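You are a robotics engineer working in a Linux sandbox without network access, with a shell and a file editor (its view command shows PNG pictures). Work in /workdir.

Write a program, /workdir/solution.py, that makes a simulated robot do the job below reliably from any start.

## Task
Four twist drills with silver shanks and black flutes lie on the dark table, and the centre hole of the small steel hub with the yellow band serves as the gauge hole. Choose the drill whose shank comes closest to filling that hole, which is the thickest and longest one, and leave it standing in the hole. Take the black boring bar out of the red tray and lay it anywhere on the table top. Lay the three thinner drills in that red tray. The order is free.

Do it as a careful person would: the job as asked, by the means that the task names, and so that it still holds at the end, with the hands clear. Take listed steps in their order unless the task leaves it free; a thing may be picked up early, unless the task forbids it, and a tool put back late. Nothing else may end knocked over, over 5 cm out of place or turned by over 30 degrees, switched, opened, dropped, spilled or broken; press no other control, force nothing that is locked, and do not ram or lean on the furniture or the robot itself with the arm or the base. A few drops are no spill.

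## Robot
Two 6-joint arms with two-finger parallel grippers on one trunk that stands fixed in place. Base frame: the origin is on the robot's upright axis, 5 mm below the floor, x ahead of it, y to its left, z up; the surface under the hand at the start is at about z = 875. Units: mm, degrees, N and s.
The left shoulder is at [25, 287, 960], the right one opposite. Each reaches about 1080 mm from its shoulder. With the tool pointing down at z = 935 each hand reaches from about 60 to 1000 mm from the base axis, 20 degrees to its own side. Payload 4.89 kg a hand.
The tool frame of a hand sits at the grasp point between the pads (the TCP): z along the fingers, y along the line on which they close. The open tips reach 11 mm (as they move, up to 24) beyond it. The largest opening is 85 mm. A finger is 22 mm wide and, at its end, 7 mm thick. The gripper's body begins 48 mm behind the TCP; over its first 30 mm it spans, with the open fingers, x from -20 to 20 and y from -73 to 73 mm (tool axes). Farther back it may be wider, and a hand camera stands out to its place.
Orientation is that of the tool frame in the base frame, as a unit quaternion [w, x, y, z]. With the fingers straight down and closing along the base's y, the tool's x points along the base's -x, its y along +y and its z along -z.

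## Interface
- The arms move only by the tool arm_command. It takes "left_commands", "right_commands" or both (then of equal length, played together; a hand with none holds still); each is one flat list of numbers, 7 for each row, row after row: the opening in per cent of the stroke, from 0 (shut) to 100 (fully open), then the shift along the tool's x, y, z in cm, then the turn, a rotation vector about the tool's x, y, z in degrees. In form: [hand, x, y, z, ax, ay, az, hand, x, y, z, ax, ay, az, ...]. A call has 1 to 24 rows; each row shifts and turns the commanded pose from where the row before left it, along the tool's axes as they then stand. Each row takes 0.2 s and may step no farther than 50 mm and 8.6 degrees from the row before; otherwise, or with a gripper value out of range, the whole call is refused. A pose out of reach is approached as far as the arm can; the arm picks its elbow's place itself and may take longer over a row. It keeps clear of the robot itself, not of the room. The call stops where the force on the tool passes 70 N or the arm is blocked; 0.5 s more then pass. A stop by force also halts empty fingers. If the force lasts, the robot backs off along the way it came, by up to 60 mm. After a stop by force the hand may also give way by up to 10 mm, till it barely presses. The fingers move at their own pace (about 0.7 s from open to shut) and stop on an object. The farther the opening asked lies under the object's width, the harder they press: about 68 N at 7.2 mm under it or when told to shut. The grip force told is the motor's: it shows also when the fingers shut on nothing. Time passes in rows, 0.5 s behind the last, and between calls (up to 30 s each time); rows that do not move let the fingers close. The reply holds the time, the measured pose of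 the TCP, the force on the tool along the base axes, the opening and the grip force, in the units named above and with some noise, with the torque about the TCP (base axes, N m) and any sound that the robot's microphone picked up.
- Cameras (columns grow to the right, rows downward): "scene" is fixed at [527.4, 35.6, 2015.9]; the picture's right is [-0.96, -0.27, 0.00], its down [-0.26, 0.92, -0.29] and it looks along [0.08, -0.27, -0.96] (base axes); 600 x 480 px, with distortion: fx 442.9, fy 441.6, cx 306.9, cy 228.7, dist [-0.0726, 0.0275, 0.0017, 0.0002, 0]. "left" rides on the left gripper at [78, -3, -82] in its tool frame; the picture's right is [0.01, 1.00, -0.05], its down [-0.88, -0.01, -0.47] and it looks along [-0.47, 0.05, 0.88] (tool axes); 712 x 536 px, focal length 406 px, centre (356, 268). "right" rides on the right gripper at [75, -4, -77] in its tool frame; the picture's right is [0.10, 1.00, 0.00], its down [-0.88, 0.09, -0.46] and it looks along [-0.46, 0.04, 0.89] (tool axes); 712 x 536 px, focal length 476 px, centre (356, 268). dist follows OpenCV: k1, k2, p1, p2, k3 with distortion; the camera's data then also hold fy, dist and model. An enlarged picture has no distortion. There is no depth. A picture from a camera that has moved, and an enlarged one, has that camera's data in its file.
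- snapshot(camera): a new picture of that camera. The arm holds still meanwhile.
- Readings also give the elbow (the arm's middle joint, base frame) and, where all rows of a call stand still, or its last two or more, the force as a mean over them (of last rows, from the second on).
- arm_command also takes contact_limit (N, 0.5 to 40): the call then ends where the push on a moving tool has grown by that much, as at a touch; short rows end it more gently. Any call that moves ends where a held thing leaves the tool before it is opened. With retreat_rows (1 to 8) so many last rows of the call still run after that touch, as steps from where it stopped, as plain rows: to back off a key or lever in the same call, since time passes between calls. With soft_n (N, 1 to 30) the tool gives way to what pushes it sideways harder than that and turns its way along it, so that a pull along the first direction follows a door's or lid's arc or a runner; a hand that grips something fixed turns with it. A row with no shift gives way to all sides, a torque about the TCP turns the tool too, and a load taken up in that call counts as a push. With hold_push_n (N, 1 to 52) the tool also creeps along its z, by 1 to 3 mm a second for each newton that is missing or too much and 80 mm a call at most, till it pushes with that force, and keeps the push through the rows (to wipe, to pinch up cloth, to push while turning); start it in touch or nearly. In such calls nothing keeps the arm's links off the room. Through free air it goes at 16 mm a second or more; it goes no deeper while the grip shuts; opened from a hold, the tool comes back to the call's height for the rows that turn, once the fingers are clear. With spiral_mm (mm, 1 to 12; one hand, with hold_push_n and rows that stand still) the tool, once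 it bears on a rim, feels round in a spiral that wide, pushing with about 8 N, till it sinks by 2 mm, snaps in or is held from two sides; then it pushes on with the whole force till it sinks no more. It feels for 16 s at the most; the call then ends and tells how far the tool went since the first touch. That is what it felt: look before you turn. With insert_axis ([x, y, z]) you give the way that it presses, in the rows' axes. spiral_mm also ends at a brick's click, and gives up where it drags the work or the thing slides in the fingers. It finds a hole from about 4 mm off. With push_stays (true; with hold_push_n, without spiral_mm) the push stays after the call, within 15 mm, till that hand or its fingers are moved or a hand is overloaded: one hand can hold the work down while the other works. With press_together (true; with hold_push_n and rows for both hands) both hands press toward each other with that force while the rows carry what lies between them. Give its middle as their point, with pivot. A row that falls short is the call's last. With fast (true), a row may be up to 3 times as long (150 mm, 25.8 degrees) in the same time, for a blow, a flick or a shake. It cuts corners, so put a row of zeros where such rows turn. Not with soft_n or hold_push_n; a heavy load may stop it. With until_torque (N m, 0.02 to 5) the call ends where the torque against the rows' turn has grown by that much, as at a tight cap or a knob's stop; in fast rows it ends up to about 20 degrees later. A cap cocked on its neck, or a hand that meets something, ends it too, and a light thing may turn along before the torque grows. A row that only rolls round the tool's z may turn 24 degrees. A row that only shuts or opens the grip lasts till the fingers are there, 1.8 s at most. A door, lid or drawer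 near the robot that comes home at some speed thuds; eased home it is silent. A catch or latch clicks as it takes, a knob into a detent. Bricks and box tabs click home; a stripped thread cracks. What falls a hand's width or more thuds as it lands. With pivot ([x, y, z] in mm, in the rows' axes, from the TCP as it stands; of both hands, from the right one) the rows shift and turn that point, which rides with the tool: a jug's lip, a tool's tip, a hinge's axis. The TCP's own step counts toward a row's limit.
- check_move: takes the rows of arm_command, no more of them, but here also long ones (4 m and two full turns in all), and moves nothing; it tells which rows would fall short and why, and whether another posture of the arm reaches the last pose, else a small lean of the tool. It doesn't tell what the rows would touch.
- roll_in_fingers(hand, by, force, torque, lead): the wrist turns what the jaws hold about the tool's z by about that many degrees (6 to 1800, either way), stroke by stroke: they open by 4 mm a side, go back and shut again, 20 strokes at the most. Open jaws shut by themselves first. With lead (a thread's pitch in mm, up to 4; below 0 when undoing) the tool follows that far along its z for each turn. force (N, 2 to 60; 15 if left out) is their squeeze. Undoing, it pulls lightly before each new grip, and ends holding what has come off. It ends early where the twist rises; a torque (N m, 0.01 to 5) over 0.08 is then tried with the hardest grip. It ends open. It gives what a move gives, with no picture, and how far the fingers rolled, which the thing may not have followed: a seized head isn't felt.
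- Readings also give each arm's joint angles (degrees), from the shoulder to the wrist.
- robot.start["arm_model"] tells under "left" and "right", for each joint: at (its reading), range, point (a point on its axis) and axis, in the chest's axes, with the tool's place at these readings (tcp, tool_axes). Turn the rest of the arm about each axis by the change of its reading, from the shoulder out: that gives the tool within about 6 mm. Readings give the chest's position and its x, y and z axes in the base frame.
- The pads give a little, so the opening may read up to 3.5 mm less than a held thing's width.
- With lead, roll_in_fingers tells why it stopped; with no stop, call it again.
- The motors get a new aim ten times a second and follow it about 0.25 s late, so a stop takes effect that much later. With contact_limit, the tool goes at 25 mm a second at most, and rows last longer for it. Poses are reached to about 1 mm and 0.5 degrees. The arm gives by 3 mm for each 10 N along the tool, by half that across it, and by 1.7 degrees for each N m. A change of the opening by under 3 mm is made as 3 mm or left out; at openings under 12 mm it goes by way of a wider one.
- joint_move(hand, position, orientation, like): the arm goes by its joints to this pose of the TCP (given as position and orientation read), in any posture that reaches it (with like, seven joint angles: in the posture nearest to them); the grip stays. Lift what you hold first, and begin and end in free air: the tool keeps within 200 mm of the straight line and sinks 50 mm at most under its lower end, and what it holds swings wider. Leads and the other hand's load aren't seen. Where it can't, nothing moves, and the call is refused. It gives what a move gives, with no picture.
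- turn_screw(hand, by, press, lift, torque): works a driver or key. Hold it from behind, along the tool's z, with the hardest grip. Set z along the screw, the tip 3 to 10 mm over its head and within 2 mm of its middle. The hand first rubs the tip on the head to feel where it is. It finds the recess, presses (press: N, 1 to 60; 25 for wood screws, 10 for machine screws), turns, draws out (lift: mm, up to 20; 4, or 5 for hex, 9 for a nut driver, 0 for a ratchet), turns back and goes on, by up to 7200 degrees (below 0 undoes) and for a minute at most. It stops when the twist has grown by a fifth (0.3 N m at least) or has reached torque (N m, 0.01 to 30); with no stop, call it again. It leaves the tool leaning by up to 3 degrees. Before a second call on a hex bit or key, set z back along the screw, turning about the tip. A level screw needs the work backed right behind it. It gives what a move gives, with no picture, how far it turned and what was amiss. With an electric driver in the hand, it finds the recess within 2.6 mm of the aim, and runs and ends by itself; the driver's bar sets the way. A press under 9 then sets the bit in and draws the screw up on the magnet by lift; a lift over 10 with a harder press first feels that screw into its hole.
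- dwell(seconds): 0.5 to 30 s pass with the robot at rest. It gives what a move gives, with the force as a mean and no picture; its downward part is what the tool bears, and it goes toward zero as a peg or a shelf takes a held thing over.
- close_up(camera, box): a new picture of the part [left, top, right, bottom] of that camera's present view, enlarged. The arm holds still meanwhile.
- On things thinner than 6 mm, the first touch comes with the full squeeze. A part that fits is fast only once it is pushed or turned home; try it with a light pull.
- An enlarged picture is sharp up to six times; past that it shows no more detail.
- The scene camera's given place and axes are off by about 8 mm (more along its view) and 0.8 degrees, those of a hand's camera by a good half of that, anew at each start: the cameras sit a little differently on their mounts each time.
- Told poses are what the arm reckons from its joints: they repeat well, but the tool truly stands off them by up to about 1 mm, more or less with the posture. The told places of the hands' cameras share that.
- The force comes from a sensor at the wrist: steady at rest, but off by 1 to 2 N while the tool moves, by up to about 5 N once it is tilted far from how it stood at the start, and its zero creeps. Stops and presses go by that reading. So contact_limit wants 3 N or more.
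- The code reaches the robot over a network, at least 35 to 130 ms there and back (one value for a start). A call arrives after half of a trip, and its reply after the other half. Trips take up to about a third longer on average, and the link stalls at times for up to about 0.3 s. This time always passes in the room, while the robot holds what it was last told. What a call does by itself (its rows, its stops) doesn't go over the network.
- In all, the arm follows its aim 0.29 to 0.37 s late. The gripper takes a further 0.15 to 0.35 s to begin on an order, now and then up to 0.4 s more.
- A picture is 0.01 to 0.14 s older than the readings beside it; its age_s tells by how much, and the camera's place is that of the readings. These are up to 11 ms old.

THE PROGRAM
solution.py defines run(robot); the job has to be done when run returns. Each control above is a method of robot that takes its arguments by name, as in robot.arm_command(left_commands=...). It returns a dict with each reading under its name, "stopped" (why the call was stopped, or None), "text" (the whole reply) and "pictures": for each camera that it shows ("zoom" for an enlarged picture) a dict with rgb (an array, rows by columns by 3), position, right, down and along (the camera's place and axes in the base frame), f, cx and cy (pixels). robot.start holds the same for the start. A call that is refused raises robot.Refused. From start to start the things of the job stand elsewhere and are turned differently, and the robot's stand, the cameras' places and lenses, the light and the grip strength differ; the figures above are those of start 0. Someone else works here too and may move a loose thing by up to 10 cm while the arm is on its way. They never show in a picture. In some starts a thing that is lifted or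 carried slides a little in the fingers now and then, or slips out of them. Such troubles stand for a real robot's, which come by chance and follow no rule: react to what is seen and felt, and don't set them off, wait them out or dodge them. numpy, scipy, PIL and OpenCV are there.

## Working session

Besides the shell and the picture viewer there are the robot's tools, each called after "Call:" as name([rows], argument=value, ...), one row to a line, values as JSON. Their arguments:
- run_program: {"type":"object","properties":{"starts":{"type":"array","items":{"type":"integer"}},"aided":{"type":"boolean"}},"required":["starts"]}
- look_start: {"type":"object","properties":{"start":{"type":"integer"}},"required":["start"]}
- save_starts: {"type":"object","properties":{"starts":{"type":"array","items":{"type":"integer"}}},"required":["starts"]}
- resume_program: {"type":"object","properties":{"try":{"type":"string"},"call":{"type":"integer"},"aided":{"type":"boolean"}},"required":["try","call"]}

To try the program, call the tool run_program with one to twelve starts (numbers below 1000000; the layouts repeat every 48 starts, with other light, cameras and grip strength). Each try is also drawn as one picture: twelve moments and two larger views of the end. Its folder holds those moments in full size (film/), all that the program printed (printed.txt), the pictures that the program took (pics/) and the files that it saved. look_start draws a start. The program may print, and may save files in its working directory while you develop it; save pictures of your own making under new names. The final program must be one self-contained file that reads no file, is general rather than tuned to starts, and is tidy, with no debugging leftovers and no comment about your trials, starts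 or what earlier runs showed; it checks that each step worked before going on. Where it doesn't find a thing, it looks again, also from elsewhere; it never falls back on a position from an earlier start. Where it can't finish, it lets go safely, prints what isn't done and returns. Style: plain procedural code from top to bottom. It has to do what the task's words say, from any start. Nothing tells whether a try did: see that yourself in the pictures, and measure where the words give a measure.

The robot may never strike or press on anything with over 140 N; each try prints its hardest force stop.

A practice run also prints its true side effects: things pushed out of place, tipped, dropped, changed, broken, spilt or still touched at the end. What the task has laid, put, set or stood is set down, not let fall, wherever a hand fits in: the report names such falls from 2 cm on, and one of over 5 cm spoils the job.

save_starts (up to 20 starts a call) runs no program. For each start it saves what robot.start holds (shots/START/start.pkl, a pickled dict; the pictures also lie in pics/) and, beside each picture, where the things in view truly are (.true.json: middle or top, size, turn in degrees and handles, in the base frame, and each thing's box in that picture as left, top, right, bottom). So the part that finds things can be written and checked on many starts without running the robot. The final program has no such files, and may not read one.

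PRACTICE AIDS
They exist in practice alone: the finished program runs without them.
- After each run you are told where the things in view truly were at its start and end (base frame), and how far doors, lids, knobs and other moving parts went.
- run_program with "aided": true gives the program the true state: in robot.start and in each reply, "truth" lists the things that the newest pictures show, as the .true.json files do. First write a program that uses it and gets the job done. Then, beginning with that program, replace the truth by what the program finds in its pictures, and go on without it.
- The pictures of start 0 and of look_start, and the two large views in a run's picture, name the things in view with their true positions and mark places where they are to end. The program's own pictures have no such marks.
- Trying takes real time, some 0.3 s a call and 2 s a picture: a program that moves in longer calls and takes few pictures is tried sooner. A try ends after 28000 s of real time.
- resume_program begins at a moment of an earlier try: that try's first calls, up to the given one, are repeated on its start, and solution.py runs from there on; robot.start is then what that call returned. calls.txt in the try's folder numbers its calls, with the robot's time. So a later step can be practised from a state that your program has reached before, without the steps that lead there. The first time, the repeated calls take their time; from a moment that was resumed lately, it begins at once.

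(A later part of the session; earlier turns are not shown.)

```bash
cd /workdir/dev; cat parts/10_head.py parts/20_geometry.py parts/30_motion.py
```

```text
"""Stand the thickest drill in the hub, lay the boring bar on the table and the other drills in the tray.

Everything is reckoned in the cell frame, which is found from the red tray: its origin lies on the
table top under the tray's middle, x runs along the tray, y points at the fence and z up.
Units are mm, degrees and N. The dict `job` carries the robot and all that is known about the cell.
"""
import collections
import functools
import itertools

import cv2
import numpy as np
from scipy.optimize import least_squares, linear_sum_assignment
from scipy.sparse.csgraph import dijkstra
from scipy.spatial.transform import Rotation

HANDS = ("right", "left")
UP = np.array([0.0, 0.0, 1.0])
STROKE = 85.0
PAD_HALF = 11.0
PAD_THICKNESS = 7.0
ROUGH_TABLE_Z = 872.0

# The furniture, as boxes (low corner, high corner) about the tray.
TRAY_HALF = np.array([195.0, 70.0])
TRAY_BOTTOM, TRAY_FLOOR, TRAY_RIM = 81.0, 85.0, 109.0
TABLE = ((-222, -474, -900), (745, 100, 0))
WORK_AREA = np.array([(-250.0, -505.0), (440.0, 80.0)])
SURFACES = np.array([TABLE, ((-195, -70, TRAY_BOTTOM), (195, 70, TRAY_FLOOR))], float)
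WALLS = np.array([
    ((-195, -70, TRAY_BOTTOM), (195, -66, TRAY_RIM)),  # tray, front and back
    ((-195, 66, TRAY_BOTTOM), (195, 70, TRAY_RIM)),
    ((-195, -70, TRAY_BOTTOM), (-191, 70, TRAY_RIM)),  # tray, ends
    ((191, -70, TRAY_BOTTOM), (195, 70, TRAY_RIM)),
    ((-207, -42, 101), (-195, 42, TRAY_RIM)),          # tray, handles
    ((195, -42, 101), (207, 42, TRAY_RIM)),
    ((-148, -78, 76), (-128, 75, TRAY_BOTTOM)),        # arms under the tray
    ((112, -78, 76), (148, 75, TRAY_BOTTOM)),
    ((-232, 73, 0), (-190, 106, 770)),                 # fence: post, mesh and top rail
    ((-232, 79, 0), (745, 95, 770)),
    ((-232, 73, 690), (745, 106, 770)),
    ((440, -485, 0), (745, 100, 46)),                  # the table's far end, kept for castings
    ((600, -600, 0), (2000, 2000, 2000)),              # milling machine
], float)
BEAM = np.array([(-70, -540, 700), (170, 540, 805)], float)  # carries the arms; base frame

# The loose things: length and thickness of each rod, and the round parts' measures.
RODS = {"thin drill": (100.0, 7.0), "second drill": (112.0, 8.7), "third drill": (124.0, 10.8),
        "thick drill": (148.0, 14.7), "boring bar": (192.0, 19.2)}
DRILLS = tuple(RODS)[:4]
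GAUGE, BAR = tuple(RODS)[3:]
FLUTE_SPREAD = 1.16  # a drill's greatest width, over its thickness
SILVER_SHARE = (0.385, 0.16)  # of a drill and of the bar; a rod's axis points from silver to black
FLANGE_RADIUS, FLANGE_TOP = 35.0, 10.0
NECK_RADIUS, BAND_BOTTOM, HUB_TOP = 20.0, 23.0, 45.0
BORE_RADIUS, BORE_FLOOR = 10.0, 10.0
CASTING_RADIUS, CASTING_BORE, CASTING_TOP = 101.0, 55.3, 45.6  # the largest; they vary


# ---------------------------------------------------------------- geometry and kinematics

def norm(vectors):
    return np.linalg.norm(vectors, axis=-1)


def unit(vectors):
    return vectors / np.maximum(norm(vectors), 1e-9)[..., None]


def dot(a, b):
    return np.sum(a * b, axis=-1)


def wrapped(angle):
    return (angle + 180.0) % 360.0 - 180.0


def level(heading):
    """The level unit vector at a heading."""
    angle = np.radians(heading)
    return np.stack([np.cos(angle), np.sin(angle), np.zeros_like(angle)], axis=-1)


def heading_of(vector):
    return np.degrees(np.arctan2(vector[..., 1], vector[..., 0]))


def combinations(*choices):
    """All combinations of the choices, as one column for each."""
    return [grid.ravel().astype(float) for grid in np.meshgrid(*choices, indexing="ij")]


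def tool_axes(heading, tilt=0.0, roll=0.0):
    """The tool's axes with its camera facing `heading` and its fingers swung that way by `tilt`."""
    angles = np.stack(np.broadcast_arrays(heading, roll, 180.0 - tilt), axis=-1)
    return Rotation.from_euler("ZXY", angles, degrees=True).as_matrix()


def cell_axes(job):
    return np.column_stack([level(job["yaw"]), level(job["yaw"] + 90.0), UP])


def to_cell(job, points):
    return (np.asarray(points, float) - job["origin"]) @ cell_axes(job)


def to_base(job, points):
    return points @ cell_axes(job).T + job["origin"]


def tool_pose(job, hand):
    w, x, y, z = job["reading"][hand + "_orientation"]
    axes = Rotation.from_quat([x, y, z, w]).as_matrix()
    return to_cell(job, job["reading"][hand + "_position"]), cell_axes(job).T @ axes


def joints_now(job, hand):
    return np.delete(np.array(job["reading"][hand + "_joint angles"], float), 2)


def other_hand(hand):
    return HANDS[1 - HANDS.index(hand)]


def arm_measures(start, hand):
    """Link lengths from the arm's model, and joint ranges that stay off singular postures."""
    model = start["arm_model"][hand]
    point, across = np.array(model["point"]), np.array(model["axis"][1])
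    limits = np.delete(np.array(model["range"], float), 2, axis=0) + (4.0, -4.0)
    limits[2], limits[4] = (14.0, 150.0), (25.0, 155.0)
    return {"side": 1.0 if hand == "left" else -1.0, "limits": limits,
            "root": point[0] + start["chest position"],
            "shoulder": (point[1] - point[0]) @ across, "elbow": (point[3] - point[0]) @ across,
            "offset": (point[5] - point[0]) @ across,
            "upper": norm(np.cross(point[3] - point[1], across)), "fore": norm(point[4] - point[3]),
            "wrist": abs((point[6] - point[5]) @ model["axis"][5]),
            "tool": abs((model["tcp"] - point[5]) @ model["axis"][6])}


def forward(job, hand, joints):
    """For rows of joint angles: the TCP, the tool's axes and the links as (from, to, radius)."""
    arm = job["arms"][hand]
    side, q = arm["side"], np.radians(joints)
    swing = -side * joints[:, 0] - job["yaw"]
    ahead, across = level(swing), level(swing + 90.0)
    pitch = q[:, 1] + q[:, 2] - q[:, 3]
    upper, fore, wrist, down = (np.sin(a)[:, None] * ahead + np.cos(a)[:, None] * UP
                                for a in (q[:, 1], q[:, 1] + q[:, 2], pitch + np.pi / 2, pitch + np.pi))
    root = to_cell(job, arm["root"]) + 0.0 * ahead
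    elbow = root + arm["upper"] * upper
    knee = elbow + arm["fore"] * fore
    centre = knee + arm["offset"] * across + arm["wrist"] * wrist
    z = np.sin(q[:, 4:5]) * down - side * np.cos(q[:, 4:5]) * across
    x = -np.cos(q[:, 5:]) * wrist + side * np.sin(q[:, 5:]) * np.cross(z, wrist)
    inward = -side * across
    links = [(root - 110 * UP, root + 10 * UP, 64),
             (root, root + (arm["shoulder"] * across + 15 * inward), 64),
             (root + arm["shoulder"] * across, elbow + arm["shoulder"] * across, 72),
             (elbow + (arm["shoulder"] * across + 15 * inward), elbow + 15 * inward, 64),
             (elbow + arm["elbow"] * across, knee + arm["elbow"] * across, 67),
             (knee - 18 * inward, knee + arm["offset"] * across, 45),
             (centre - (arm["wrist"] + 18) * wrist, centre, 45),
             (centre - 22 * z, centre + 100 * z, 43)]
    return centre + arm["tool"] * z, np.stack([x, np.cross(z, x), z], axis=-1), links


def inverse(job, hand, tcp, axes):
    """Joint angles (elbow up) for rows of tool poses; NaN where a pose is out of reach."""
    arm = job["arms"][hand]
    side, x, z = arm["side"], axes[..., 0], axes[..., 2]
    centre = np.atleast_2d(tcp - arm["tool"] * z - to_cell(job, arm["root"]))
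    with np.errstate(invalid="ignore"):
        swing = heading_of(centre) - np.degrees(np.arcsin(arm["offset"] / norm(centre[:, :2])))
        ahead, across = level(swing), level(swing + 90.0)
        wrist = unit(np.cross(z, across))
        knee = centre - arm["wrist"] * wrist
        out, high = dot(knee, ahead), knee[:, 2]
        bend = np.arccos((out ** 2 + high ** 2 - arm["upper"] ** 2 - arm["fore"] ** 2)
                         / (2 * arm["upper"] * arm["fore"]))
    lean = np.arctan2(out, high) - np.arctan2(arm["fore"] * np.sin(bend),
                                              arm["upper"] + arm["fore"] * np.cos(bend))
    nod = (lean + bend + np.pi - np.arctan2(dot(wrist, ahead), wrist[:, 2])) % (2 * np.pi) - np.pi / 2
    sway = np.arctan2(dot(z, np.cross(across, wrist)), -side * dot(z, across))
    spin = np.arctan2(side * dot(x, np.cross(z, wrist)), -dot(x, wrist))
    rest = np.degrees([lean, bend, nod, sway, spin])
    return np.column_stack([wrapped(-side * (swing + job["yaw"])), *rest])


def tip_reach(opening):
    """How far the finger tips stand beyond the TCP; they swing on links 57.5 mm long."""
    return np.sqrt(57.5 ** 2 - (opening / 2 - 5.5) ** 2) - 33.0


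# ---------------------------------------------------------------- clearance

def finger_balls(opening):
    """Balls (x, y, z, radius) that fill the fingers, in the tool frame; the twelve of the pads first."""
    half, tip = opening / 2, tip_reach(opening)
    balls = [(x, half + 3.5, tip - back, 4.5) for x in (-7, 7) for back in (4.5, 14)]
    balls += [(0, half + 6, tip - back, 7) for back in (14, 26)]
    balls += [(x, half + 3.5, tip - 28, 6) for x in (-6, 6)]
    balls += [(x, half + 7, tip - 46, 8) for x in (-12, 12)]
    balls += [(x, half / 2 + 10, tip - 66, 11) for x in (-9, 9)]
    balls += list(np.linspace((0, half + 25, tip - 51, 9), (0, 57 + 0.08 * opening, -68 - 0.22 * opening, 9), 5))
    return np.array([np.multiply(ball, (1, side, 1, 1)) for ball in balls for side in (1, -1)])


def hand_balls(opening):
    body = [(0, y, -68, 20) for y in (-24, 0, 24)] + [(0, y, -82, 16) for y in (-40, 40)]
    body += [(0, y, -110, 39) for y in (-6, 6)]
    body += [(-44, y, z, 15) for y in (-12, 12) for z in (-92, -112)]
    camera = [(85, 0, -94, 27), (52, 0, -114, 16)]
    return np.vstack([finger_balls(opening), body, camera])


def rod_ends(name, rod):
    return rod["centre"] + np.outer((-0.5, 0.5), RODS[name][0] * rod["axis"])


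def rod_balls(name, rod):
    radius = RODS[name][1] / 2
    ends = rod_ends(name, rod) + np.outer((0.6, -0.6), radius * rod["axis"])
    return np.column_stack([np.linspace(*ends, 13), np.full(13, radius)])


def link_balls(links):
    """Centres (postures, balls, 3) and radii of balls along the links."""
    centres, radii = [], []
    for first, last, radius in links:
        count = int(np.nanmax(norm(last - first)) / 45.0) + 2
        centres.append(np.linspace(first, last, count, axis=1))
        radii += [radius] * count
    return np.concatenate(centres, axis=1), np.array(radii, float)


def box_distance(points, box):
    gaps = [np.maximum(box[0][k] - points[..., k], points[..., k] - box[1][k]) for k in range(3)]
    return np.sqrt(sum(np.maximum(gap, 0.0) ** 2 for gap in gaps))


def post_distance(points, centre, radius, top):
    aside = np.hypot(points[..., 0] - centre[0], points[..., 1] - centre[1]) - radius
    return np.hypot(np.maximum(aside, 0.0), np.maximum(points[..., 2] - top, 0.0))


def segment_distance(points, first, last):
    along = last - first
    share = np.clip(dot(points - first, along) / dot(along, along), 0.0, 1.0)
    return norm(points - first - share[..., None] * along)


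def things_distance(job, points, ignore=None):
    """The distance from points to the nearest loose thing."""
    gaps = [np.full(points.shape[:-1], 1e3)]
    gaps += [post_distance(points, centre, CASTING_RADIUS, CASTING_TOP) for centre in job["castings"]]
    if job["hub"] is not None and ignore != "hub":
        gaps.append(post_distance(points, job["hub"], FLANGE_RADIUS, FLANGE_TOP))
        gaps.append(post_distance(points, job["hub"], NECK_RADIUS + 2, HUB_TOP))
    gaps += [segment_distance(points, *rod_ends(name, rod)) - RODS[name][1] / 2
             for name, rod in job["rods"].items() if name != ignore]
    return np.min(gaps, axis=0)


def sound_postures(job, hand, joints):
    """Which rows of joint angles are in range and keep the wrist well ahead of the shoulder's axis."""
    arm = job["arms"][hand]
    q = np.radians(joints)
    ahead = (arm["upper"] * np.sin(q[:, 1]) + arm["fore"] * np.sin(q[:, 1] + q[:, 2])
             + arm["wrist"] * np.cos(q[:, 1] + q[:, 2] - q[:, 3]))
    return np.all((joints >= arm["limits"][:, 0]) & (joints <= arm["limits"][:, 1]), axis=1) & (ahead > 110)


def clearance(job, hand, joints, opening, load=None, landing=False, ignore=None):
    """The room that each posture leaves round the arm, its hand and its load; below 0 if it won't do.

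    In `landing`, the pads and the load may meet the table top and the tray's floor.
    """
    room = np.full(len(joints), -99.0)
    sound = sound_postures(job, hand, joints)
    if not sound.any():
        return room
    tcp, axes, links = forward(job, hand, joints[sound])
    balls, lowest = hand_balls(opening), 12
    if load is not None:
        balls, lowest = np.vstack([rod_balls(load["name"], load), balls]), 25
    arm_centres, arm_radii = link_balls(links[2:])
    centres = np.concatenate([tcp[:, None] + balls[:, :3] @ axes.transpose(0, 2, 1), arm_centres], axis=1)
    radii = np.concatenate([balls[:, 3], arm_radii + 6.0])

    gap = np.min([box_distance(centres, box) for box in SURFACES], axis=0)
    if landing:
        gap[:, :lowest] = 1e3
    gap = np.min([gap, things_distance(job, centres, ignore)] + [box_distance(centres, box) for box in WALLS], axis=0)
    gap -= job["doubt"]

    other = other_hand(hand)
    far_tcp, far_axes, far_links = forward(job, other, job.get("far posture", joints_now(job, other))[None])
    far_links.append((far_tcp - 30 * far_axes[..., 2], far_tcp - 90 * far_axes[..., 2], 95))
    mast = (to_cell(job, [[0, 0, 800]]), to_cell(job, [[0, 0, 2000]]), 50)
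    for first, last, radius in far_links + [mast]:
        gap = np.minimum(gap, segment_distance(centres, first[0], last[0]) - radius - 20)
    own = slice(0, len(balls))
    gap[:, own] = np.minimum(gap[:, own], box_distance(to_base(job, centres[:, own]), BEAM) - 15)
    berths = list(zip(links[:3] + links[4:5], (76, 76, 68, 58)))
    for (first, last, _), berth in berths:
        gap[:, own] = np.minimum(gap[:, own], segment_distance(centres[:, own], first[:, None], last[:, None]) - berth)
    wrist_centres, wrist_radii = link_balls(links[5:])
    wrist_gap = np.min([segment_distance(wrist_centres, first[:, None], last[:, None]) - berth
                        for (first, last, _), berth in berths[:3]], axis=0)
    room[sound] = np.minimum(np.min(gap - radii, axis=1), np.min(wrist_gap - wrist_radii, axis=1))
    return room


# ---------------------------------------------------------------- paths

JOINT_LEVERS = np.array([11.0, 11.0, 8.0, 5.0, 5.0, 2.0])  # rough travel of the hand, mm a degree
DRAWN_IN = (-38.0, 100.0, 62.0, 90.0)  # second to fifth joint, with the hand close to the shoulder
CEILING = 560.0
ROOM_WANTED = np.array([18.0, 90.0, 360.0])  # round the arm, from a load to the table's edge, and to the ceiling


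def with_arms_parked(job):
    """The job as it is planned ahead: whichever arm works, the other will have been drawn in."""
    return {**job, "far posture": np.array([-40.0, *DRAWN_IN, 0.0])}


def joint_line(first, last, step):
    return np.linspace(first, last, int(norm((last - first) * JOINT_LEVERS) / step) + 2)


def table_margin(points):
    """How far points lie inside the table's outline."""
    low, high = np.array(TABLE)[:, :2]
    return np.min(np.minimum(points[..., :2] - low, high - points[..., :2]), axis=-1)


def way_points(job, hand, ends):
    """Ever wider sets of postures to pass by: none, up and off the fence, the arm drawn in, and at random."""
    yield ends[:0]
    tcp, axes, _ = forward(job, hand, ends)
    backed = np.vstack([inverse(job, hand, tcp + (0, -back, up), axes)
                        for back, up in ((0, 70), (60, 0), (60, 60), (130, 0), (130, 130), (210, 40))])
    yield backed
    swung = [end + (swing, 0, 0, 0, 0, 0) for end in ends for swing in (-40, -25, -10, 10, 25)]
    swung += [(swing, *DRAWN_IN, ends[:, 5].mean()) for swing in range(-120, 1, 15)]
    yield np.array(swung)
    for count, spread in ((25, 1.0), (40, 1.6), (80, 2.5)):
        between = ends[0] + np.clip(job["rng"].uniform(-0.5, 1.5, (count, 1)), 0.0, 1.0) * (ends[1] - ends[0])
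        tcp, axes, _ = forward(job, hand, between)
        shifted = inverse(job, hand, tcp + job["rng"].normal((0.0, -25.0, 45.0), 40.0 * spread, (count, 3)), axes)
        yield np.vstack([backed, swung, shifted, job["rng"].normal(between, 12.0 * spread)])


def path_room(job, hand, joints, opening):
    """For each posture: its clearance, and how far it keeps a load inside the table's outline and under a ceiling."""
    load = job["load"][hand]
    room = np.full((len(joints), 3), 1e3)
    room[:, 0] = clearance(job, hand, joints, opening, load)
    if load is not None:
        tcp, axes, _ = forward(job, hand, joints)
        centres = tcp + axes @ load["centre"]
        room[:, 1], room[:, 2] = table_margin(centres), CEILING - centres[:, 2]
    return room


def passable(job, hand, joints, opening, ends, room_at_ends, care):
    """Which postures have room enough; near a tight end of the path, less is asked."""
    away = norm((joints[:, None] - ends) * JOINT_LEVERS)
    eased = np.min(room_at_ends - (1.5, 12.0, 30.0) + 0.06 * care * away[..., None], axis=1)
    return np.all(path_room(job, hand, joints, opening) >= np.minimum(eased, care * ROOM_WANTED), axis=1)


def plan_path(job, hand, goal, opening, care=1.0):
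    """Postures that lead from the present one to `goal` through free air, if need be with less room; or None."""
    ends = np.array([np.clip(joints_now(job, hand), *job["arms"][hand]["limits"].T), goal])
    terms = (opening, ends, np.maximum(path_room(job, hand, ends, opening), (-60.0, -1e3, -1e3)), care)
    for extra in way_points(job, hand, ends):
        nodes = np.vstack([ends, extra[passable(job, hand, extra, *terms)]])
        cost = norm((nodes[:, None] - nodes) * JOINT_LEVERS) + 60.0
        checked = set()
        for _ in range(400):
            before = dijkstra(cost, indices=1, return_predecessors=True)[1]
            if before[0] < 0:
                break
            route = [0]
            while route[-1] != 1:
                route.append(before[route[-1]])
            for a, b in sorted(set(itertools.pairwise(route)) - checked):
                line = joint_line(nodes[a], nodes[b], 14.0)
                if not all(passable(job, hand, part, *terms).all() for part in (line[::7], line)):
                    cost[a, b] = cost[b, a] = 0.0
                    break
                checked.add((a, b))
            else:
                return np.vstack([joints_now(job, hand), nodes[route[1:]]])
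    return plan_path(job, hand, goal, opening, care - 0.33) if care > 0.5 else None


# ---------------------------------------------------------------- moving

def send(job, hand, steps, **options):
    """Play steps (a shift in mm and a turn, in the tool's axes); gives why the arm stopped, or None."""
    percent = float(np.clip(100.0 * job["opening"][hand] / STROKE, 0.0, 100.0))
    for part in np.array_split(np.array(steps, float), -(-len(steps) // 24)):
        rows = np.column_stack([np.full(len(part), percent), part[:, :3] / 10.0, part[:, 3:]])
        job["reading"] = job["robot"].arm_command(**{hand + "_commands": rows.ravel().tolist()}, **options)
        if job["reading"]["stopped"]:
            return job["reading"]["stopped"]
    return None


def steps_through(tcp, axes):
    """The steps from each of a row of poses to the next."""
    back = axes[:-1].transpose(0, 2, 1)
    shifts = np.einsum("nij,nj->ni", back, np.diff(tcp, axis=0))
    return np.hstack([shifts, Rotation.from_matrix(back @ axes[1:]).as_rotvec(degrees=True)])


def glide(job, hand, tcp, axes=None, step=15.0, **options):
    """Move the TCP along a straight line, `step` mm a row at most."""
    here, axes_here = tool_pose(job, hand)
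    turn = np.zeros(3) if axes is None else Rotation.from_matrix(axes_here.T @ axes).as_rotvec(degrees=True)
    share = np.linspace(0.0, 1.0, int(max(norm(tcp - here) / step, norm(turn) / 5.0)) + 2)[:, None]
    turned = axes_here @ Rotation.from_rotvec(share * turn, degrees=True).as_matrix()
    return send(job, hand, steps_through(here + share * (tcp - here), turned), **options)


def set_fingers(job, hand, opening):
    """Drive the fingers to an opening; gives the width that they reach."""
    if abs(opening - job["opening"][hand]) > 0.5:
        job["opening"][hand] = opening
        send(job, hand, np.zeros((2, 6)))
    return job["reading"][hand + "_gripper_width"]


def leg_postures(job, hand, first, last, pace):
    """The postures at the ends of the rows of one leg, which starts and ends softly."""
    line = np.linspace(first, last, 80)
    steps = steps_through(*forward(job, hand, line)[:2])
    effort = np.maximum.reduce([norm(steps[:, :3]) / 44.0, norm(steps[:, 3:]) / 7.8,
                                np.abs(np.diff(line, axis=0)).max(axis=1) / 10.0]) / pace
    count = int(effort.sum()) + 4
    speed = np.minimum(np.minimum(np.arange(count), np.arange(count)[::-1]) * 0.4 + 0.2, 1.0)
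    share = np.interp(np.cumsum(speed) / speed.sum() * effort.sum(),
                      np.append(0.0, np.cumsum(effort)), np.linspace(0.0, 1.0, 80))
    return first + share[:, None] * (last - first)


def travel(job, hand, goal):
    """Take the arm to a posture along a planned path; tells whether it got there."""
    for _ in range(3):
        width = max(job["opening"][hand], job["reading"][hand + "_gripper_width"])
        path = plan_path(job, hand, goal, width)
        if path is None:
            return False
        pace = 1.0 if job["load"][hand] is None else 0.8
        postures = np.vstack([leg_postures(job, hand, a, b, pace) for a, b in itertools.pairwise(path)] + [goal])
        tcp, axes, _ = forward(job, hand, postures)
        here, axes_here = tool_pose(job, hand)
        stopped = send(job, hand, steps_through(np.vstack([here, tcp]), np.vstack([axes_here[None], axes])))
        if stopped:
            print(f"The {hand} arm was {stopped.split(';')[0]}.")
            return False
        if norm(tool_pose(job, hand)[0] - tcp[-1]) < 6.0:
            return True
    return False


def park(job, hand):
    """Draw an arm in, out of the other's way."""
    if norm(joints_now(job, hand)[1:5] - DRAWN_IN) < 3.0:
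        return True
    goals = np.array([(swing, *DRAWN_IN, 0.0) for swing in (-40.0, -20.0, -105.0, 0.0)])
    return any(travel(job, hand, goal) for goal in goals[clearance(job, hand, goals, STROKE) > 25.0])
```

```bash
cd /workdir/dev; cat parts/40_camera.py parts/45_calib.py parts/50_find.py
```

```text
# ---------------------------------------------------------------- cameras

def shoot(job, hand):
    """A new picture by a hand's camera, with the places of the fingers that hide part of it."""
    shot = dict(job["robot"].snapshot(camera=hand)["pictures"][hand], camera=hand)
    tcp, axes = tool_pose(job, hand)
    balls = finger_balls(job["reading"][hand + "_gripper_width"])
    shot["fingers"] = np.column_stack([to_base(job, tcp + balls[:, :3] @ axes.T), balls[:, 3]])
    return shot


def camera_pose(shot, mount):
    """A camera's place and axes in the base frame, corrected for how it truly sits on its mount."""
    told = Rotation.from_matrix(np.column_stack([shot["right"], shot["down"], shot["along"]]))
    return shot["position"] + told.apply(mount[:3]), (told * Rotation.from_rotvec(mount[3:], degrees=True)).as_matrix()


def eye_of(job, shot):
    place, axes = camera_pose(shot, job["mount"][shot["camera"]])
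    return to_cell(job, place), cell_axes(job).T @ axes


def project(job, shot, points):
    """The pixels at which points of the cell show; far outside the picture if they are out of view."""
    eye, axes = eye_of(job, shot)
    seen = (points - eye) @ axes
    depth = np.maximum(seen[..., 2], 1.0)
    x, y = seen[..., 0] / depth, seen[..., 1] / depth
    if "dist" in shot:
        k1, k2, p1, p2, k3 = shot["dist"]
        r2 = np.minimum(x * x + y * y, 2.0)
        grow = 1.0 + r2 * (k1 + r2 * (k2 + r2 * k3)) + 2 * (p1 * np.clip(y, -2, 2) + p2 * np.clip(x, -2, 2))
        x, y = x * grow + p2 * r2, y * grow + p1 * r2
    return np.stack([shot["cx"] - 0.5 + shot["f"] * x, shot["cy"] - 0.5 + shot.get("fy", shot["f"]) * y], axis=-1)


def sample(image, pixels):
    pixels = np.clip(pixels, -9, 9999).astype(np.float32)
    flat = pixels.reshape(-1, pixels.shape[-2], 2)
    return cv2.remap(image, flat, None, cv2.INTER_LINEAR).reshape(pixels.shape[:-1] + image.shape[2:])


def plane_grid(low, high, height, cell):
    """Points of a level plane, `cell` mm apart; columns run along x and rows along y."""
    x, y = np.meshgrid(np.arange(low[0], high[0], cell), np.arange(low[1], high[1], cell))
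    return np.stack([x, y, np.full(x.shape, height)], axis=-1).astype(float)


def blur(image, sigma):
    return cv2.GaussianBlur(image, (0, 0), sigma)


def paint_hull(job, shot, canvas, points, value):
    """Fill the outline in which a convex body, given by points on it, shows."""
    eye, axes = eye_of(job, shot)
    points = points[(points - eye) @ axes[:, 2] > 15.0]
    if len(points) > 2:
        hull = cv2.convexHull(np.round(16 * project(job, shot, points)).astype(np.int32))
        cv2.fillConvexPoly(canvas, hull, value, shift=4)


def box_points(low, high):
    return np.column_stack(combinations(*(np.linspace(a, b, n) for a, b, n in zip(low, high, (9, 3, 2)))))


def open_view(job, shot, past_tray=True):
    """A mask of the pixels that aren't hidden by the fingers, nor by the tray if looking past it."""
    mask = np.ones(shot["rgb"].shape[:2], np.float32)
    balls = shot.get("fingers", np.zeros((0, 4)))
    for finger in (balls[::2], balls[1::2]):
        for part in (finger[:10], finger[8:]):
            corners = part[:, None, :3] + (part[:, None, 3:] + 1.5) * unit(box_points((-1, -1, -1), (1, 1, 1)))
            paint_hull(job, shot, mask, to_cell(job, corners.reshape(-1, 3)), 0.0)
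    if past_tray:
        paint_hull(job, shot, mask, box_points((-197, -72, TRAY_BOTTOM - 1), (197, 72, TRAY_RIM)), 0.0)
        for low, high in WALLS[4:8]:
            paint_hull(job, shot, mask, box_points(low - 2, high + 2), 0.0)
    return mask


def log_colours(shot):
    """The picture's logarithm, in which contrasts don't depend on the light."""
    if "log" not in shot:
        shot["log"] = blur(np.log(shot["rgb"] + np.float32(7.0)), 0.6)
    return shot["log"]


def aim_camera(job, hand, target, heading, pitch, distance):
    """A posture from which a hand's camera looks at a point, as nearly as wished as can be; or None."""
    wishes = np.column_stack(combinations((0, -70, 70, -140, 140), (0, -70, 70, -140), np.arange(-180, 180, 30),
                                          (0, -15, 15, 30), (0, -60)))
    cost = np.abs(wishes) @ (1 / 40, 1 / 40, 1 / 30, 1 / 15, 1 / 60)
    eye, along = job["eye"][hand]
    for batch in np.array_split(wishes[np.argsort(cost)], 16):
        axes = tool_axes(heading + batch[:, 2], pitch + batch[:, 3] + np.degrees(np.arcsin(along[0])))
        sight = eye + (distance + batch[:, 4:]) * along
        tcp = target + batch[:, :3] * (1, 1, 0) - np.einsum("nij,nj->ni", axes, sight)
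        joints = inverse(job, hand, tcp, axes)
        free = clearance(job, hand, joints, STROKE, job["load"][hand]) > 20.0
        if free.any():
            return joints[free.argmax()]
    return None


# ---------------------------------------------------------------- finding the cell

def redness(rgb):
    """How red each pixel is, from 0 to 1, whatever the picture's colour cast."""
    red, green, blue = np.moveaxis(np.log(rgb.astype(np.float32) + 14.0), -1, 0)
    over_green, over_blue = (d - np.percentile(d, 30) for d in (red - green, red - blue))
    return np.clip((np.minimum(over_green, over_blue) - 0.12) / 0.14, 0.0, 1.0)


def locate_tray(job, shots):
    """Set the cell frame roughly, by the best fit of the tray's outline to what is red."""
    job.update(origin=np.array([0.0, 0.0, ROUGH_TABLE_Z]), yaw=0.0)
    grid = plane_grid((0, -1000), (1400, 1100), TRAY_RIM, 5.0)
    red = np.max([sample(redness(shot["rgb"]), project(job, shot, grid)) for shot in shots], axis=0)
    near = plane_grid((-250, -250), (251, 251), 0.0, 5.0)
    fits = []
    for yaw in np.arange(0.0, 180.0, 1.5):
        outside = np.maximum(abs(near @ level(yaw)) - TRAY_HALF[0], abs(near @ level(yaw + 90)) - TRAY_HALF[1])
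        kernel = np.clip(-outside / 5, -1, 1) * (outside < 25) / np.sum(outside < 0)
        _, score, _, (column, row) = cv2.minMaxLoc(cv2.filter2D(red, -1, kernel.astype(np.float32)))
        fits.append((score, yaw, row, column))
    score, yaw, row, column = max(fits)
    origin = np.append(grid[row, column, :2], ROUGH_TABLE_Z)
    job.update(origin=origin, yaw=yaw if origin @ level(yaw + 90) > 0 else yaw - 180.0)
    return score > 0.45


def table_texture(job, shot, grid):
    """The table's fine markings as seen from straight above, and where they can be trusted."""
    pixels = project(job, shot, grid)
    log = sample(log_colours(shot), pixels).mean(axis=2)
    steep = unit(eye_of(job, shot)[0] - grid)[..., 2] > 0.45
    seen = (sample(open_view(job, shot), pixels) > 0.99) & steep
    return blur(log, 0.9) - blur(log, 5.0), cv2.erode(seen.astype(np.uint8), np.ones((41, 41), np.uint8), borderValue=0)


def matching_marks(first, second, reach, half=17):
    """Pairs of places (column, row) at which two top views show the same marking."""
    (image, mask), (other, other_mask) = first, second
    corners = cv2.goodFeaturesToTrack(image, 90, 0.01, 22, mask=mask & other_mask, blockSize=15)
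    other = np.pad(other, reach)
    pairs = []
    for x, y in [] if corners is None else corners[:, 0].astype(int):
        patch = image[y - half:y + half + 1, x - half:x + half + 1]
        area = other[y - half:y + half + 1 + 2 * reach, x - half:x + half + 1 + 2 * reach]
        fit = cv2.matchTemplate(area, patch, cv2.TM_CCOEFF_NORMED)
        _, best, _, (i, j) = cv2.minMaxLoc(fit)
        if best > 0.65 and 0 < min(i, j) and max(i, j) < 2 * reach:
            fine = [(b - a) / (2 * (2 * best - a - b) + 1e-9) for a, b in (fit[j, [i - 1, i + 1]], fit[[j - 1, j + 1], i])]
            pairs.append(((x, y), (x + i - reach + fine[0], y + j - reach + fine[1])))
    return np.array(pairs, float).reshape(-1, 2, 2)


def mark_misfits(unknowns, sightings):
    """How far apart the two sightings of each marking fall on the table, and the pull of the told mounts."""
    misfits = [unknowns[1:] / np.tile([8.0, 8.0, 8.0, 0.8, 0.8, 0.8], 2) * 0.3]
    for pair in sightings:
        spots = []
        for shot, rays in pair:
            eye, axes = camera_pose(shot, unknowns[1:].reshape(2, 6)[HANDS.index(shot["camera"])])
            rays = rays @ axes.T
            spots.append(eye[:2] + rays[:, :2] * (unknowns[0] - eye[2]) / rays[:, 2:])
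        misfits.append((spots[0] - spots[1]).ravel())
    return np.concatenate(misfits)


def calibrate(job, shots):
    """Find the table's height and the hand cameras' true mounts, at which all views of the table agree."""
    low = np.array([-260.0, -520.0, 0.0])
    grid = plane_grid(low, (420, -40), 0.0, 1.0)
    for reach, scales in ((48, (8.0, 3.0, 1.0)), (6, (0.5,))):
        textures = [table_texture(job, shot, grid) for shot in shots]
        sightings = []
        for a, b in itertools.combinations(range(len(shots)), 2):
            marks = low + np.pad(matching_marks(textures[a], textures[b], reach), ((0, 0), (0, 0), (0, 1)))
            eyes = eye_of(job, shots[a]), eye_of(job, shots[b])
            sightings.append([(shots[k], (marks[:, n] - eye) @ axes) for n, k, (eye, axes) in zip((0, 1), (a, b), eyes)])
        unknowns = np.concatenate([job["origin"][2:], *(job["mount"][hand] for hand in HANDS)])
        for scale in scales:
            fit = least_squares(mark_misfits, unknowns, loss="cauchy", f_scale=scale, x_scale="jac", args=(sightings,))
            unknowns = fit.x
        if np.sum(norm(fit.fun[12:].reshape(-1, 2)) < 1.5) < 40:
            return False
        job["origin"] = np.append(job["origin"][:2], unknowns[0])
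        job["mount"].update(zip(HANDS, unknowns[1:].reshape(2, 6)))
        job["fit"] = fit  #DEV
    return True


def tray_contrast(job, shots, images, shift):
    """How sharply the red ends at the tray's outline, were the cell shifted by (x, y, turn)."""
    moved = dict(job, origin=to_base(job, shift * (1, 1, 0)), yaw=job["yaw"] + shift[2])
    body = np.append(-TRAY_HALF, TRAY_BOTTOM), np.append(TRAY_HALF, TRAY_RIM)
    total = 0.0
    for shot, image in zip(shots, images):
        outline = np.zeros(image.shape, np.uint8)
        for low, high in (body, WALLS[4], WALLS[5]):
            paint_hull(moved, shot, outline, box_points(low, high), 1)
        total += cv2.mean(image, outline)[0] * cv2.countNonZero(outline)
    return total


def fit_tray(job, shots):
    """Settle the cell frame on the tray's outline in calibrated views."""
    excess = [np.sqrt(redness(shot["rgb"]) * np.maximum(shot["rgb"].astype(np.float32) @ np.float32([1, -1, 0]), 0))
              for shot in shots]
    masks = [open_view(job, shot, past_tray=False) for shot in shots]
    for sigma, spans in ((25.0, (130, 60, 6)), (25.0, (40, 20, 4)), (10.0, (12, 8, 2)), (5.0, (4, 4, 0.8)), (5.0, (2, 2, 0.4))):
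        images = [mask * (red - blur(red * mask, sigma) / (blur(mask, sigma) + 1e-6)) for red, mask in zip(excess, masks)]
        for axis in (1, 2, 0):
            shifts = np.outer(np.linspace(-1.0, 1.0, 15) * spans[axis], np.eye(3)[axis])
            best = max(shifts, key=lambda shift: tray_contrast(job, shots, images, shift) - 1e-3 * norm(shift))
            job.update(origin=to_base(job, best * (1, 1, 0)), yaw=job["yaw"] + best[2])


# ---------------------------------------------------------------- finding the loose things

ROD_SEEN = 0.42  # the score from which on a rod counts as seen


def view_weight(job, shot, grid, mask):
    """How finely a picture shows each point of a plane, as pixels to the square mm."""
    ray = eye_of(job, shot)[0] - grid
    fineness = np.clip(shot["f"] ** 2 * ray[..., 2] / norm(ray) ** 3, 0.0, 4.0)
    return (fineness * (sample(mask, project(job, shot, grid)) > 0.99)).astype(np.float32)


def ring_scores(job, shots, low, high, cell, height, radii):
    """For each radius, a map of how well the edges at a height run along a circle round each point."""
    grid = plane_grid(low, high, height, cell)
    edges, weights = 0.0, 0.1
    for shot in shots:
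        top = blur(sample(log_colours(shot), project(job, shot, grid)).mean(axis=2), 0.6)
        dy, dx = np.gradient(top)
        weight = cv2.erode(view_weight(job, shot, grid, open_view(job, shot)), np.ones((5, 5), np.uint8))
        edges = edges + weight * np.stack([dx * dx - dy * dy, 2 * dx * dy]) / (dx * dx + dy * dy + 0.05 ** 2)
        weights = weights + weight
    scores = []
    for radius in radii:
        reach = cell * (radius // cell + 3)
        near = plane_grid((-reach, -reach), (reach + 0.1, reach + 0.1), 0.0, cell)
        ring = np.exp(-((norm(near) - radius) / cell) ** 2)
        twice = level(2 * heading_of(near)) * (ring / ring.sum())[..., None]
        scores.append(sum(cv2.filter2D(edges[k] / weights, -1, twice[..., k], borderType=cv2.BORDER_CONSTANT)
                          for k in (0, 1)))
    return scores


def peak(score, low, cell):
    """A map's highest value and the point of the table at which it lies."""
    _, best, _, spot = cv2.minMaxLoc(score)
    return best, np.append(np.add(low[:2], np.multiply(spot, cell)), 0.0)


def find_castings(job, shots):
    low, high, cell = (-240, -560), (760, 100), 3.0
    score = np.max([np.mean(ring_scores(job, shots, low, high, cell, size * CASTING_TOP,
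                                        (size * CASTING_RADIUS, size * CASTING_BORE)), axis=0)
                    for size in np.linspace(0.86, 1.0, 5)], axis=0)
    grid, found = plane_grid(low, high, 0.0, cell), []
    score[table_margin(grid) < 50.0] = 0.0
    if job["hub"] is not None:
        score[norm(grid - job["hub"]) < CASTING_RADIUS] = 0.0
    while score.max() > 0.21:
        found.append(peak(score, low, cell)[1])
        score[norm(grid - found[-1]) < 1.6 * CASTING_RADIUS] = 0.0
    return found


def find_hub(job, shots):
    """The middle of the hub's foot, or None if it isn't to be seen."""
    low, high = WORK_AREA
    for cell, needed in ((2.0, 0.38), (0.5, 0.25)):
        flange, = ring_scores(job, shots, low, high, cell, FLANGE_TOP, (FLANGE_RADIUS,))
        neck, bore = ring_scores(job, shots, low, high, cell, HUB_TOP, (NECK_RADIUS, BORE_RADIUS + 1.0))
        best, centre = peak((flange + neck + bore) / 3, low, cell)
        if best < needed:
            return None
        low, high = centre - 45.0, centre + 45.0
    return centre


def post_points(centre, radius, top):
    rim = centre + radius * level(np.arange(0.0, 360.0, 15.0))
    return np.vstack([rim, rim + top * UP])


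def floor_under(rod):
    return TRAY_FLOOR if rod["centre"][2] > TRAY_FLOOR else 0.0


def rod_weight(job, shot, grid, floor):
    """How finely a picture would show a rod at each point over the table (floor 0) or the tray."""
    mask = open_view(job, shot, past_tray=not floor)
    raised = view_weight(job, shot, grid, mask)
    if floor:
        bodies = [box_points(low, high) for low, high in WALLS[:4]]
        inside = np.all(abs(grid[..., :2]) < TRAY_HALF - 3, axis=-1)
    else:
        bodies = [post_points(centre, CASTING_RADIUS - 4, CASTING_TOP) for centre in job["castings"]]
        if job["hub"] is not None:
            bodies += [post_points(job["hub"], FLANGE_RADIUS + 1, FLANGE_TOP),
                       post_points(job["hub"], NECK_RADIUS + 2, HUB_TOP)]
        inside = (table_margin(grid) > 0.0) & (grid[..., 1] < 60.0)
    for body in bodies:
        paint_hull(job, shot, mask, body, 0.0)
    steep = unit(eye_of(job, shot)[0] - grid)[..., 2] > (0.4 if floor else 0.2)
    return steep * np.where(grid[..., 2] > floor + 11.0, raised, inside * view_weight(job, shot, grid, mask))


def off_median(values, seen, span, cell):
    """How far the values of a top view, which range over a span, lie off their median round about."""
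    fill = blur(values * seen, 15 / cell) / (blur(seen, 15 / cell) + 1e-9)
    levels = np.interp(np.where(seen > 0, values, fill), span, (0.5, 255.5)).astype(np.uint8)
    return values - np.interp(cv2.medianBlur(levels, 2 * int(30 / cell) + 1), (0, 255), span)


def contrast_maps(job, shots, grid, cell, floor):
    """Top views of where the pictures show a rod's body against the table or the tray, and where silver."""
    maps, weights = np.zeros((2,) + grid.shape[:2]), 0.02
    for shot in shots:
        weight = rod_weight(job, shot, grid, floor)
        if weight.any():
            seen = (weight > 0).astype(np.float32)
            red, green, _ = cv2.split(sample(log_colours(shot), project(job, shot, grid)))
            lighter, redder = off_median(green, seen, (1.9, 5.6), cell), off_median(red - green, seen, (-0.4, 1.6), cell)
            if floor:
                black, grey = np.clip([-(lighter + redder) / 0.8, -redder / 0.4], 0.0, 1.0)
                body, silver = np.minimum(black + grey, 1.0), np.minimum(grey, 1.0 - black)
            else:
                black, silver = np.clip([-lighter / 0.65 - redder / 0.14, lighter / 0.5], 0.0, 1.0)
                body = black
            maps += weight * np.array([body, silver - 0.5 * black])
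            weights = weights + weight
    return (maps / weights).astype(np.float32)


@functools.lru_cache(maxsize=None)
def rod_kernels(name, heading, cell):
    """Weights that answer to a rod's black part and to its silver part, each against what lies round it."""
    length, thickness = RODS[name]
    reach = cell * ((abs(level(heading)) * length / 2 + 26) // cell)
    near = plane_grid(-reach, reach + 0.1, 0.0, cell)
    along, aside = near @ level(heading) + length / 2, abs(near @ level(heading + 90.0)) - thickness / 2
    joint = SILVER_SHARE[name == BAR] * length

    def patch(first, last, inner=-99.0, outer=0.0):
        depth = np.minimum(np.minimum(along - first, last - along), np.minimum(aside - inner, outer - aside))
        cover = np.clip(depth / cell + 0.5, 0.0, 1.0).astype(np.float32)
        return cover / cover.sum()

    black = (0.75 * patch(joint, length) + 0.25 * patch(length - 12, length - 1)
             - 0.75 * patch(joint, length, 5, 12) - 0.25 * patch(length + 3, length + 14))
    silver = (0.7 * patch(0, joint, outer=-0.5) + 0.15 * patch(0, 8) + 0.15 * patch(joint - 8, joint)
              - 0.5 * patch(0, joint, 1.5, 5) - 0.25 * patch(-12, -3) - 0.25 * patch(joint + 1, joint + 10))
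    return black, silver


def best_rod(maps, name, headings, cell):
    """Where a rod fits contrast maps best: the score, the heading, and the row and column."""
    scores = []
    for heading in headings:
        black, silver = (cv2.filter2D(image, -1, kernel, borderType=cv2.BORDER_CONSTANT)
                         for image, kernel in zip(maps, rod_kernels(name, heading, cell)))
        scores.append(np.maximum(black, 0.0) * np.maximum(silver + 0.25 * black, 0.0))
    turn, row, column = np.unravel_index(np.argmax(scores), np.shape(scores))
    return np.sqrt(scores[turn][row, column]), headings[turn], (row, column)


def without_rods(maps, grid, rods):
    """Contrast maps from which rods, given as (name, rod), are wiped out."""
    for name, rod in rods:
        maps = maps * (segment_distance(grid, *rod_ends(name, rod)) > RODS[name][1] / 2 + 7.0)
    return maps


def fit_rod(job, shots, name, rod, others):
    """The rod that fits best near a rough one, at the same slope, with its score."""
    length, thickness = RODS[name]
    floor, plane = floor_under(rod), np.array([rod["axis"], level(heading_of(rod["axis"]) + 90.0)])
    middle = np.append(rod["centre"][:2], floor + (thickness + length * abs(rod["axis"][2])) / 2)
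    grid = middle + plane_grid((-length / 2 - 32, -36), (length / 2 + 32, 36), 0.0, 1.0)[..., :2] @ plane
    maps = without_rods(contrast_maps(job, shots, grid, 1.0, floor), grid, others)
    score, turn, spot = best_rod(maps, name, np.arange(-10.0, 11.0), 1.0)
    return {"centre": grid[spot], "axis": level(turn)[:2] @ plane, "score": score * (thickness / 10) ** 0.12}


def fit_each(job, shots, names, rough, others):
    """A fit of each named rod near a rough one; one that has fallen and fits badly may lean on something."""
    flat = [fit_rod(job, shots, name, rough, others) for name in names]
    name, best = max(zip(names, flat), key=lambda fit: fit[1]["score"])
    if job["fallen"].intersection(names) and 0.24 < best["score"] < 0.72:
        leaning = max((fit_rod(job, shots, name, dict(best, axis=unit(best["axis"] + slope * UP)), others)
                       for slope in (-0.4, -0.27, -0.14, 0.14, 0.27, 0.4)), key=lambda rod: rod["score"])
        if leaning["score"] > best["score"] + 0.06:
            return [fit_rod(job, shots, name, leaning, others) for name in names]
    return flat


def find_rods(job, shots, names, floor):
    """Those of the named rods that show on the table (floor 0) or in the tray, beside the known ones."""
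    grid = plane_grid(*((-TRAY_HALF, TRAY_HALF) if floor else WORK_AREA), floor + 5.0, 2.0)
    maps = contrast_maps(job, shots, grid, 2.0, floor)
    fits, others = [], list(job["rods"].items())
    for _ in range(len(names) + 1):
        maps = without_rods(maps, grid, others)
        _, heading, spot = max(best_rod(maps, name, np.arange(0.0, 360.0, 6.0), 2.0) for name in names[::-2])
        rough = {"centre": grid[spot], "axis": level(heading)}
        fits.append(fit_each(job, shots, names, rough, others))
        others.append(max(zip(names, fits[-1]), key=lambda fit: fit[1]["score"]))
    job["dbg"] = fits  #DEV
    scores = np.array([[rod["score"] for rod in rods] for rods in fits])
    pairs = zip(*linear_sum_assignment(scores * (scores > ROD_SEEN), maximize=True))
    return {names[n]: fits[k][n] for k, n in pairs if scores[k, n] > ROD_SEEN}
```

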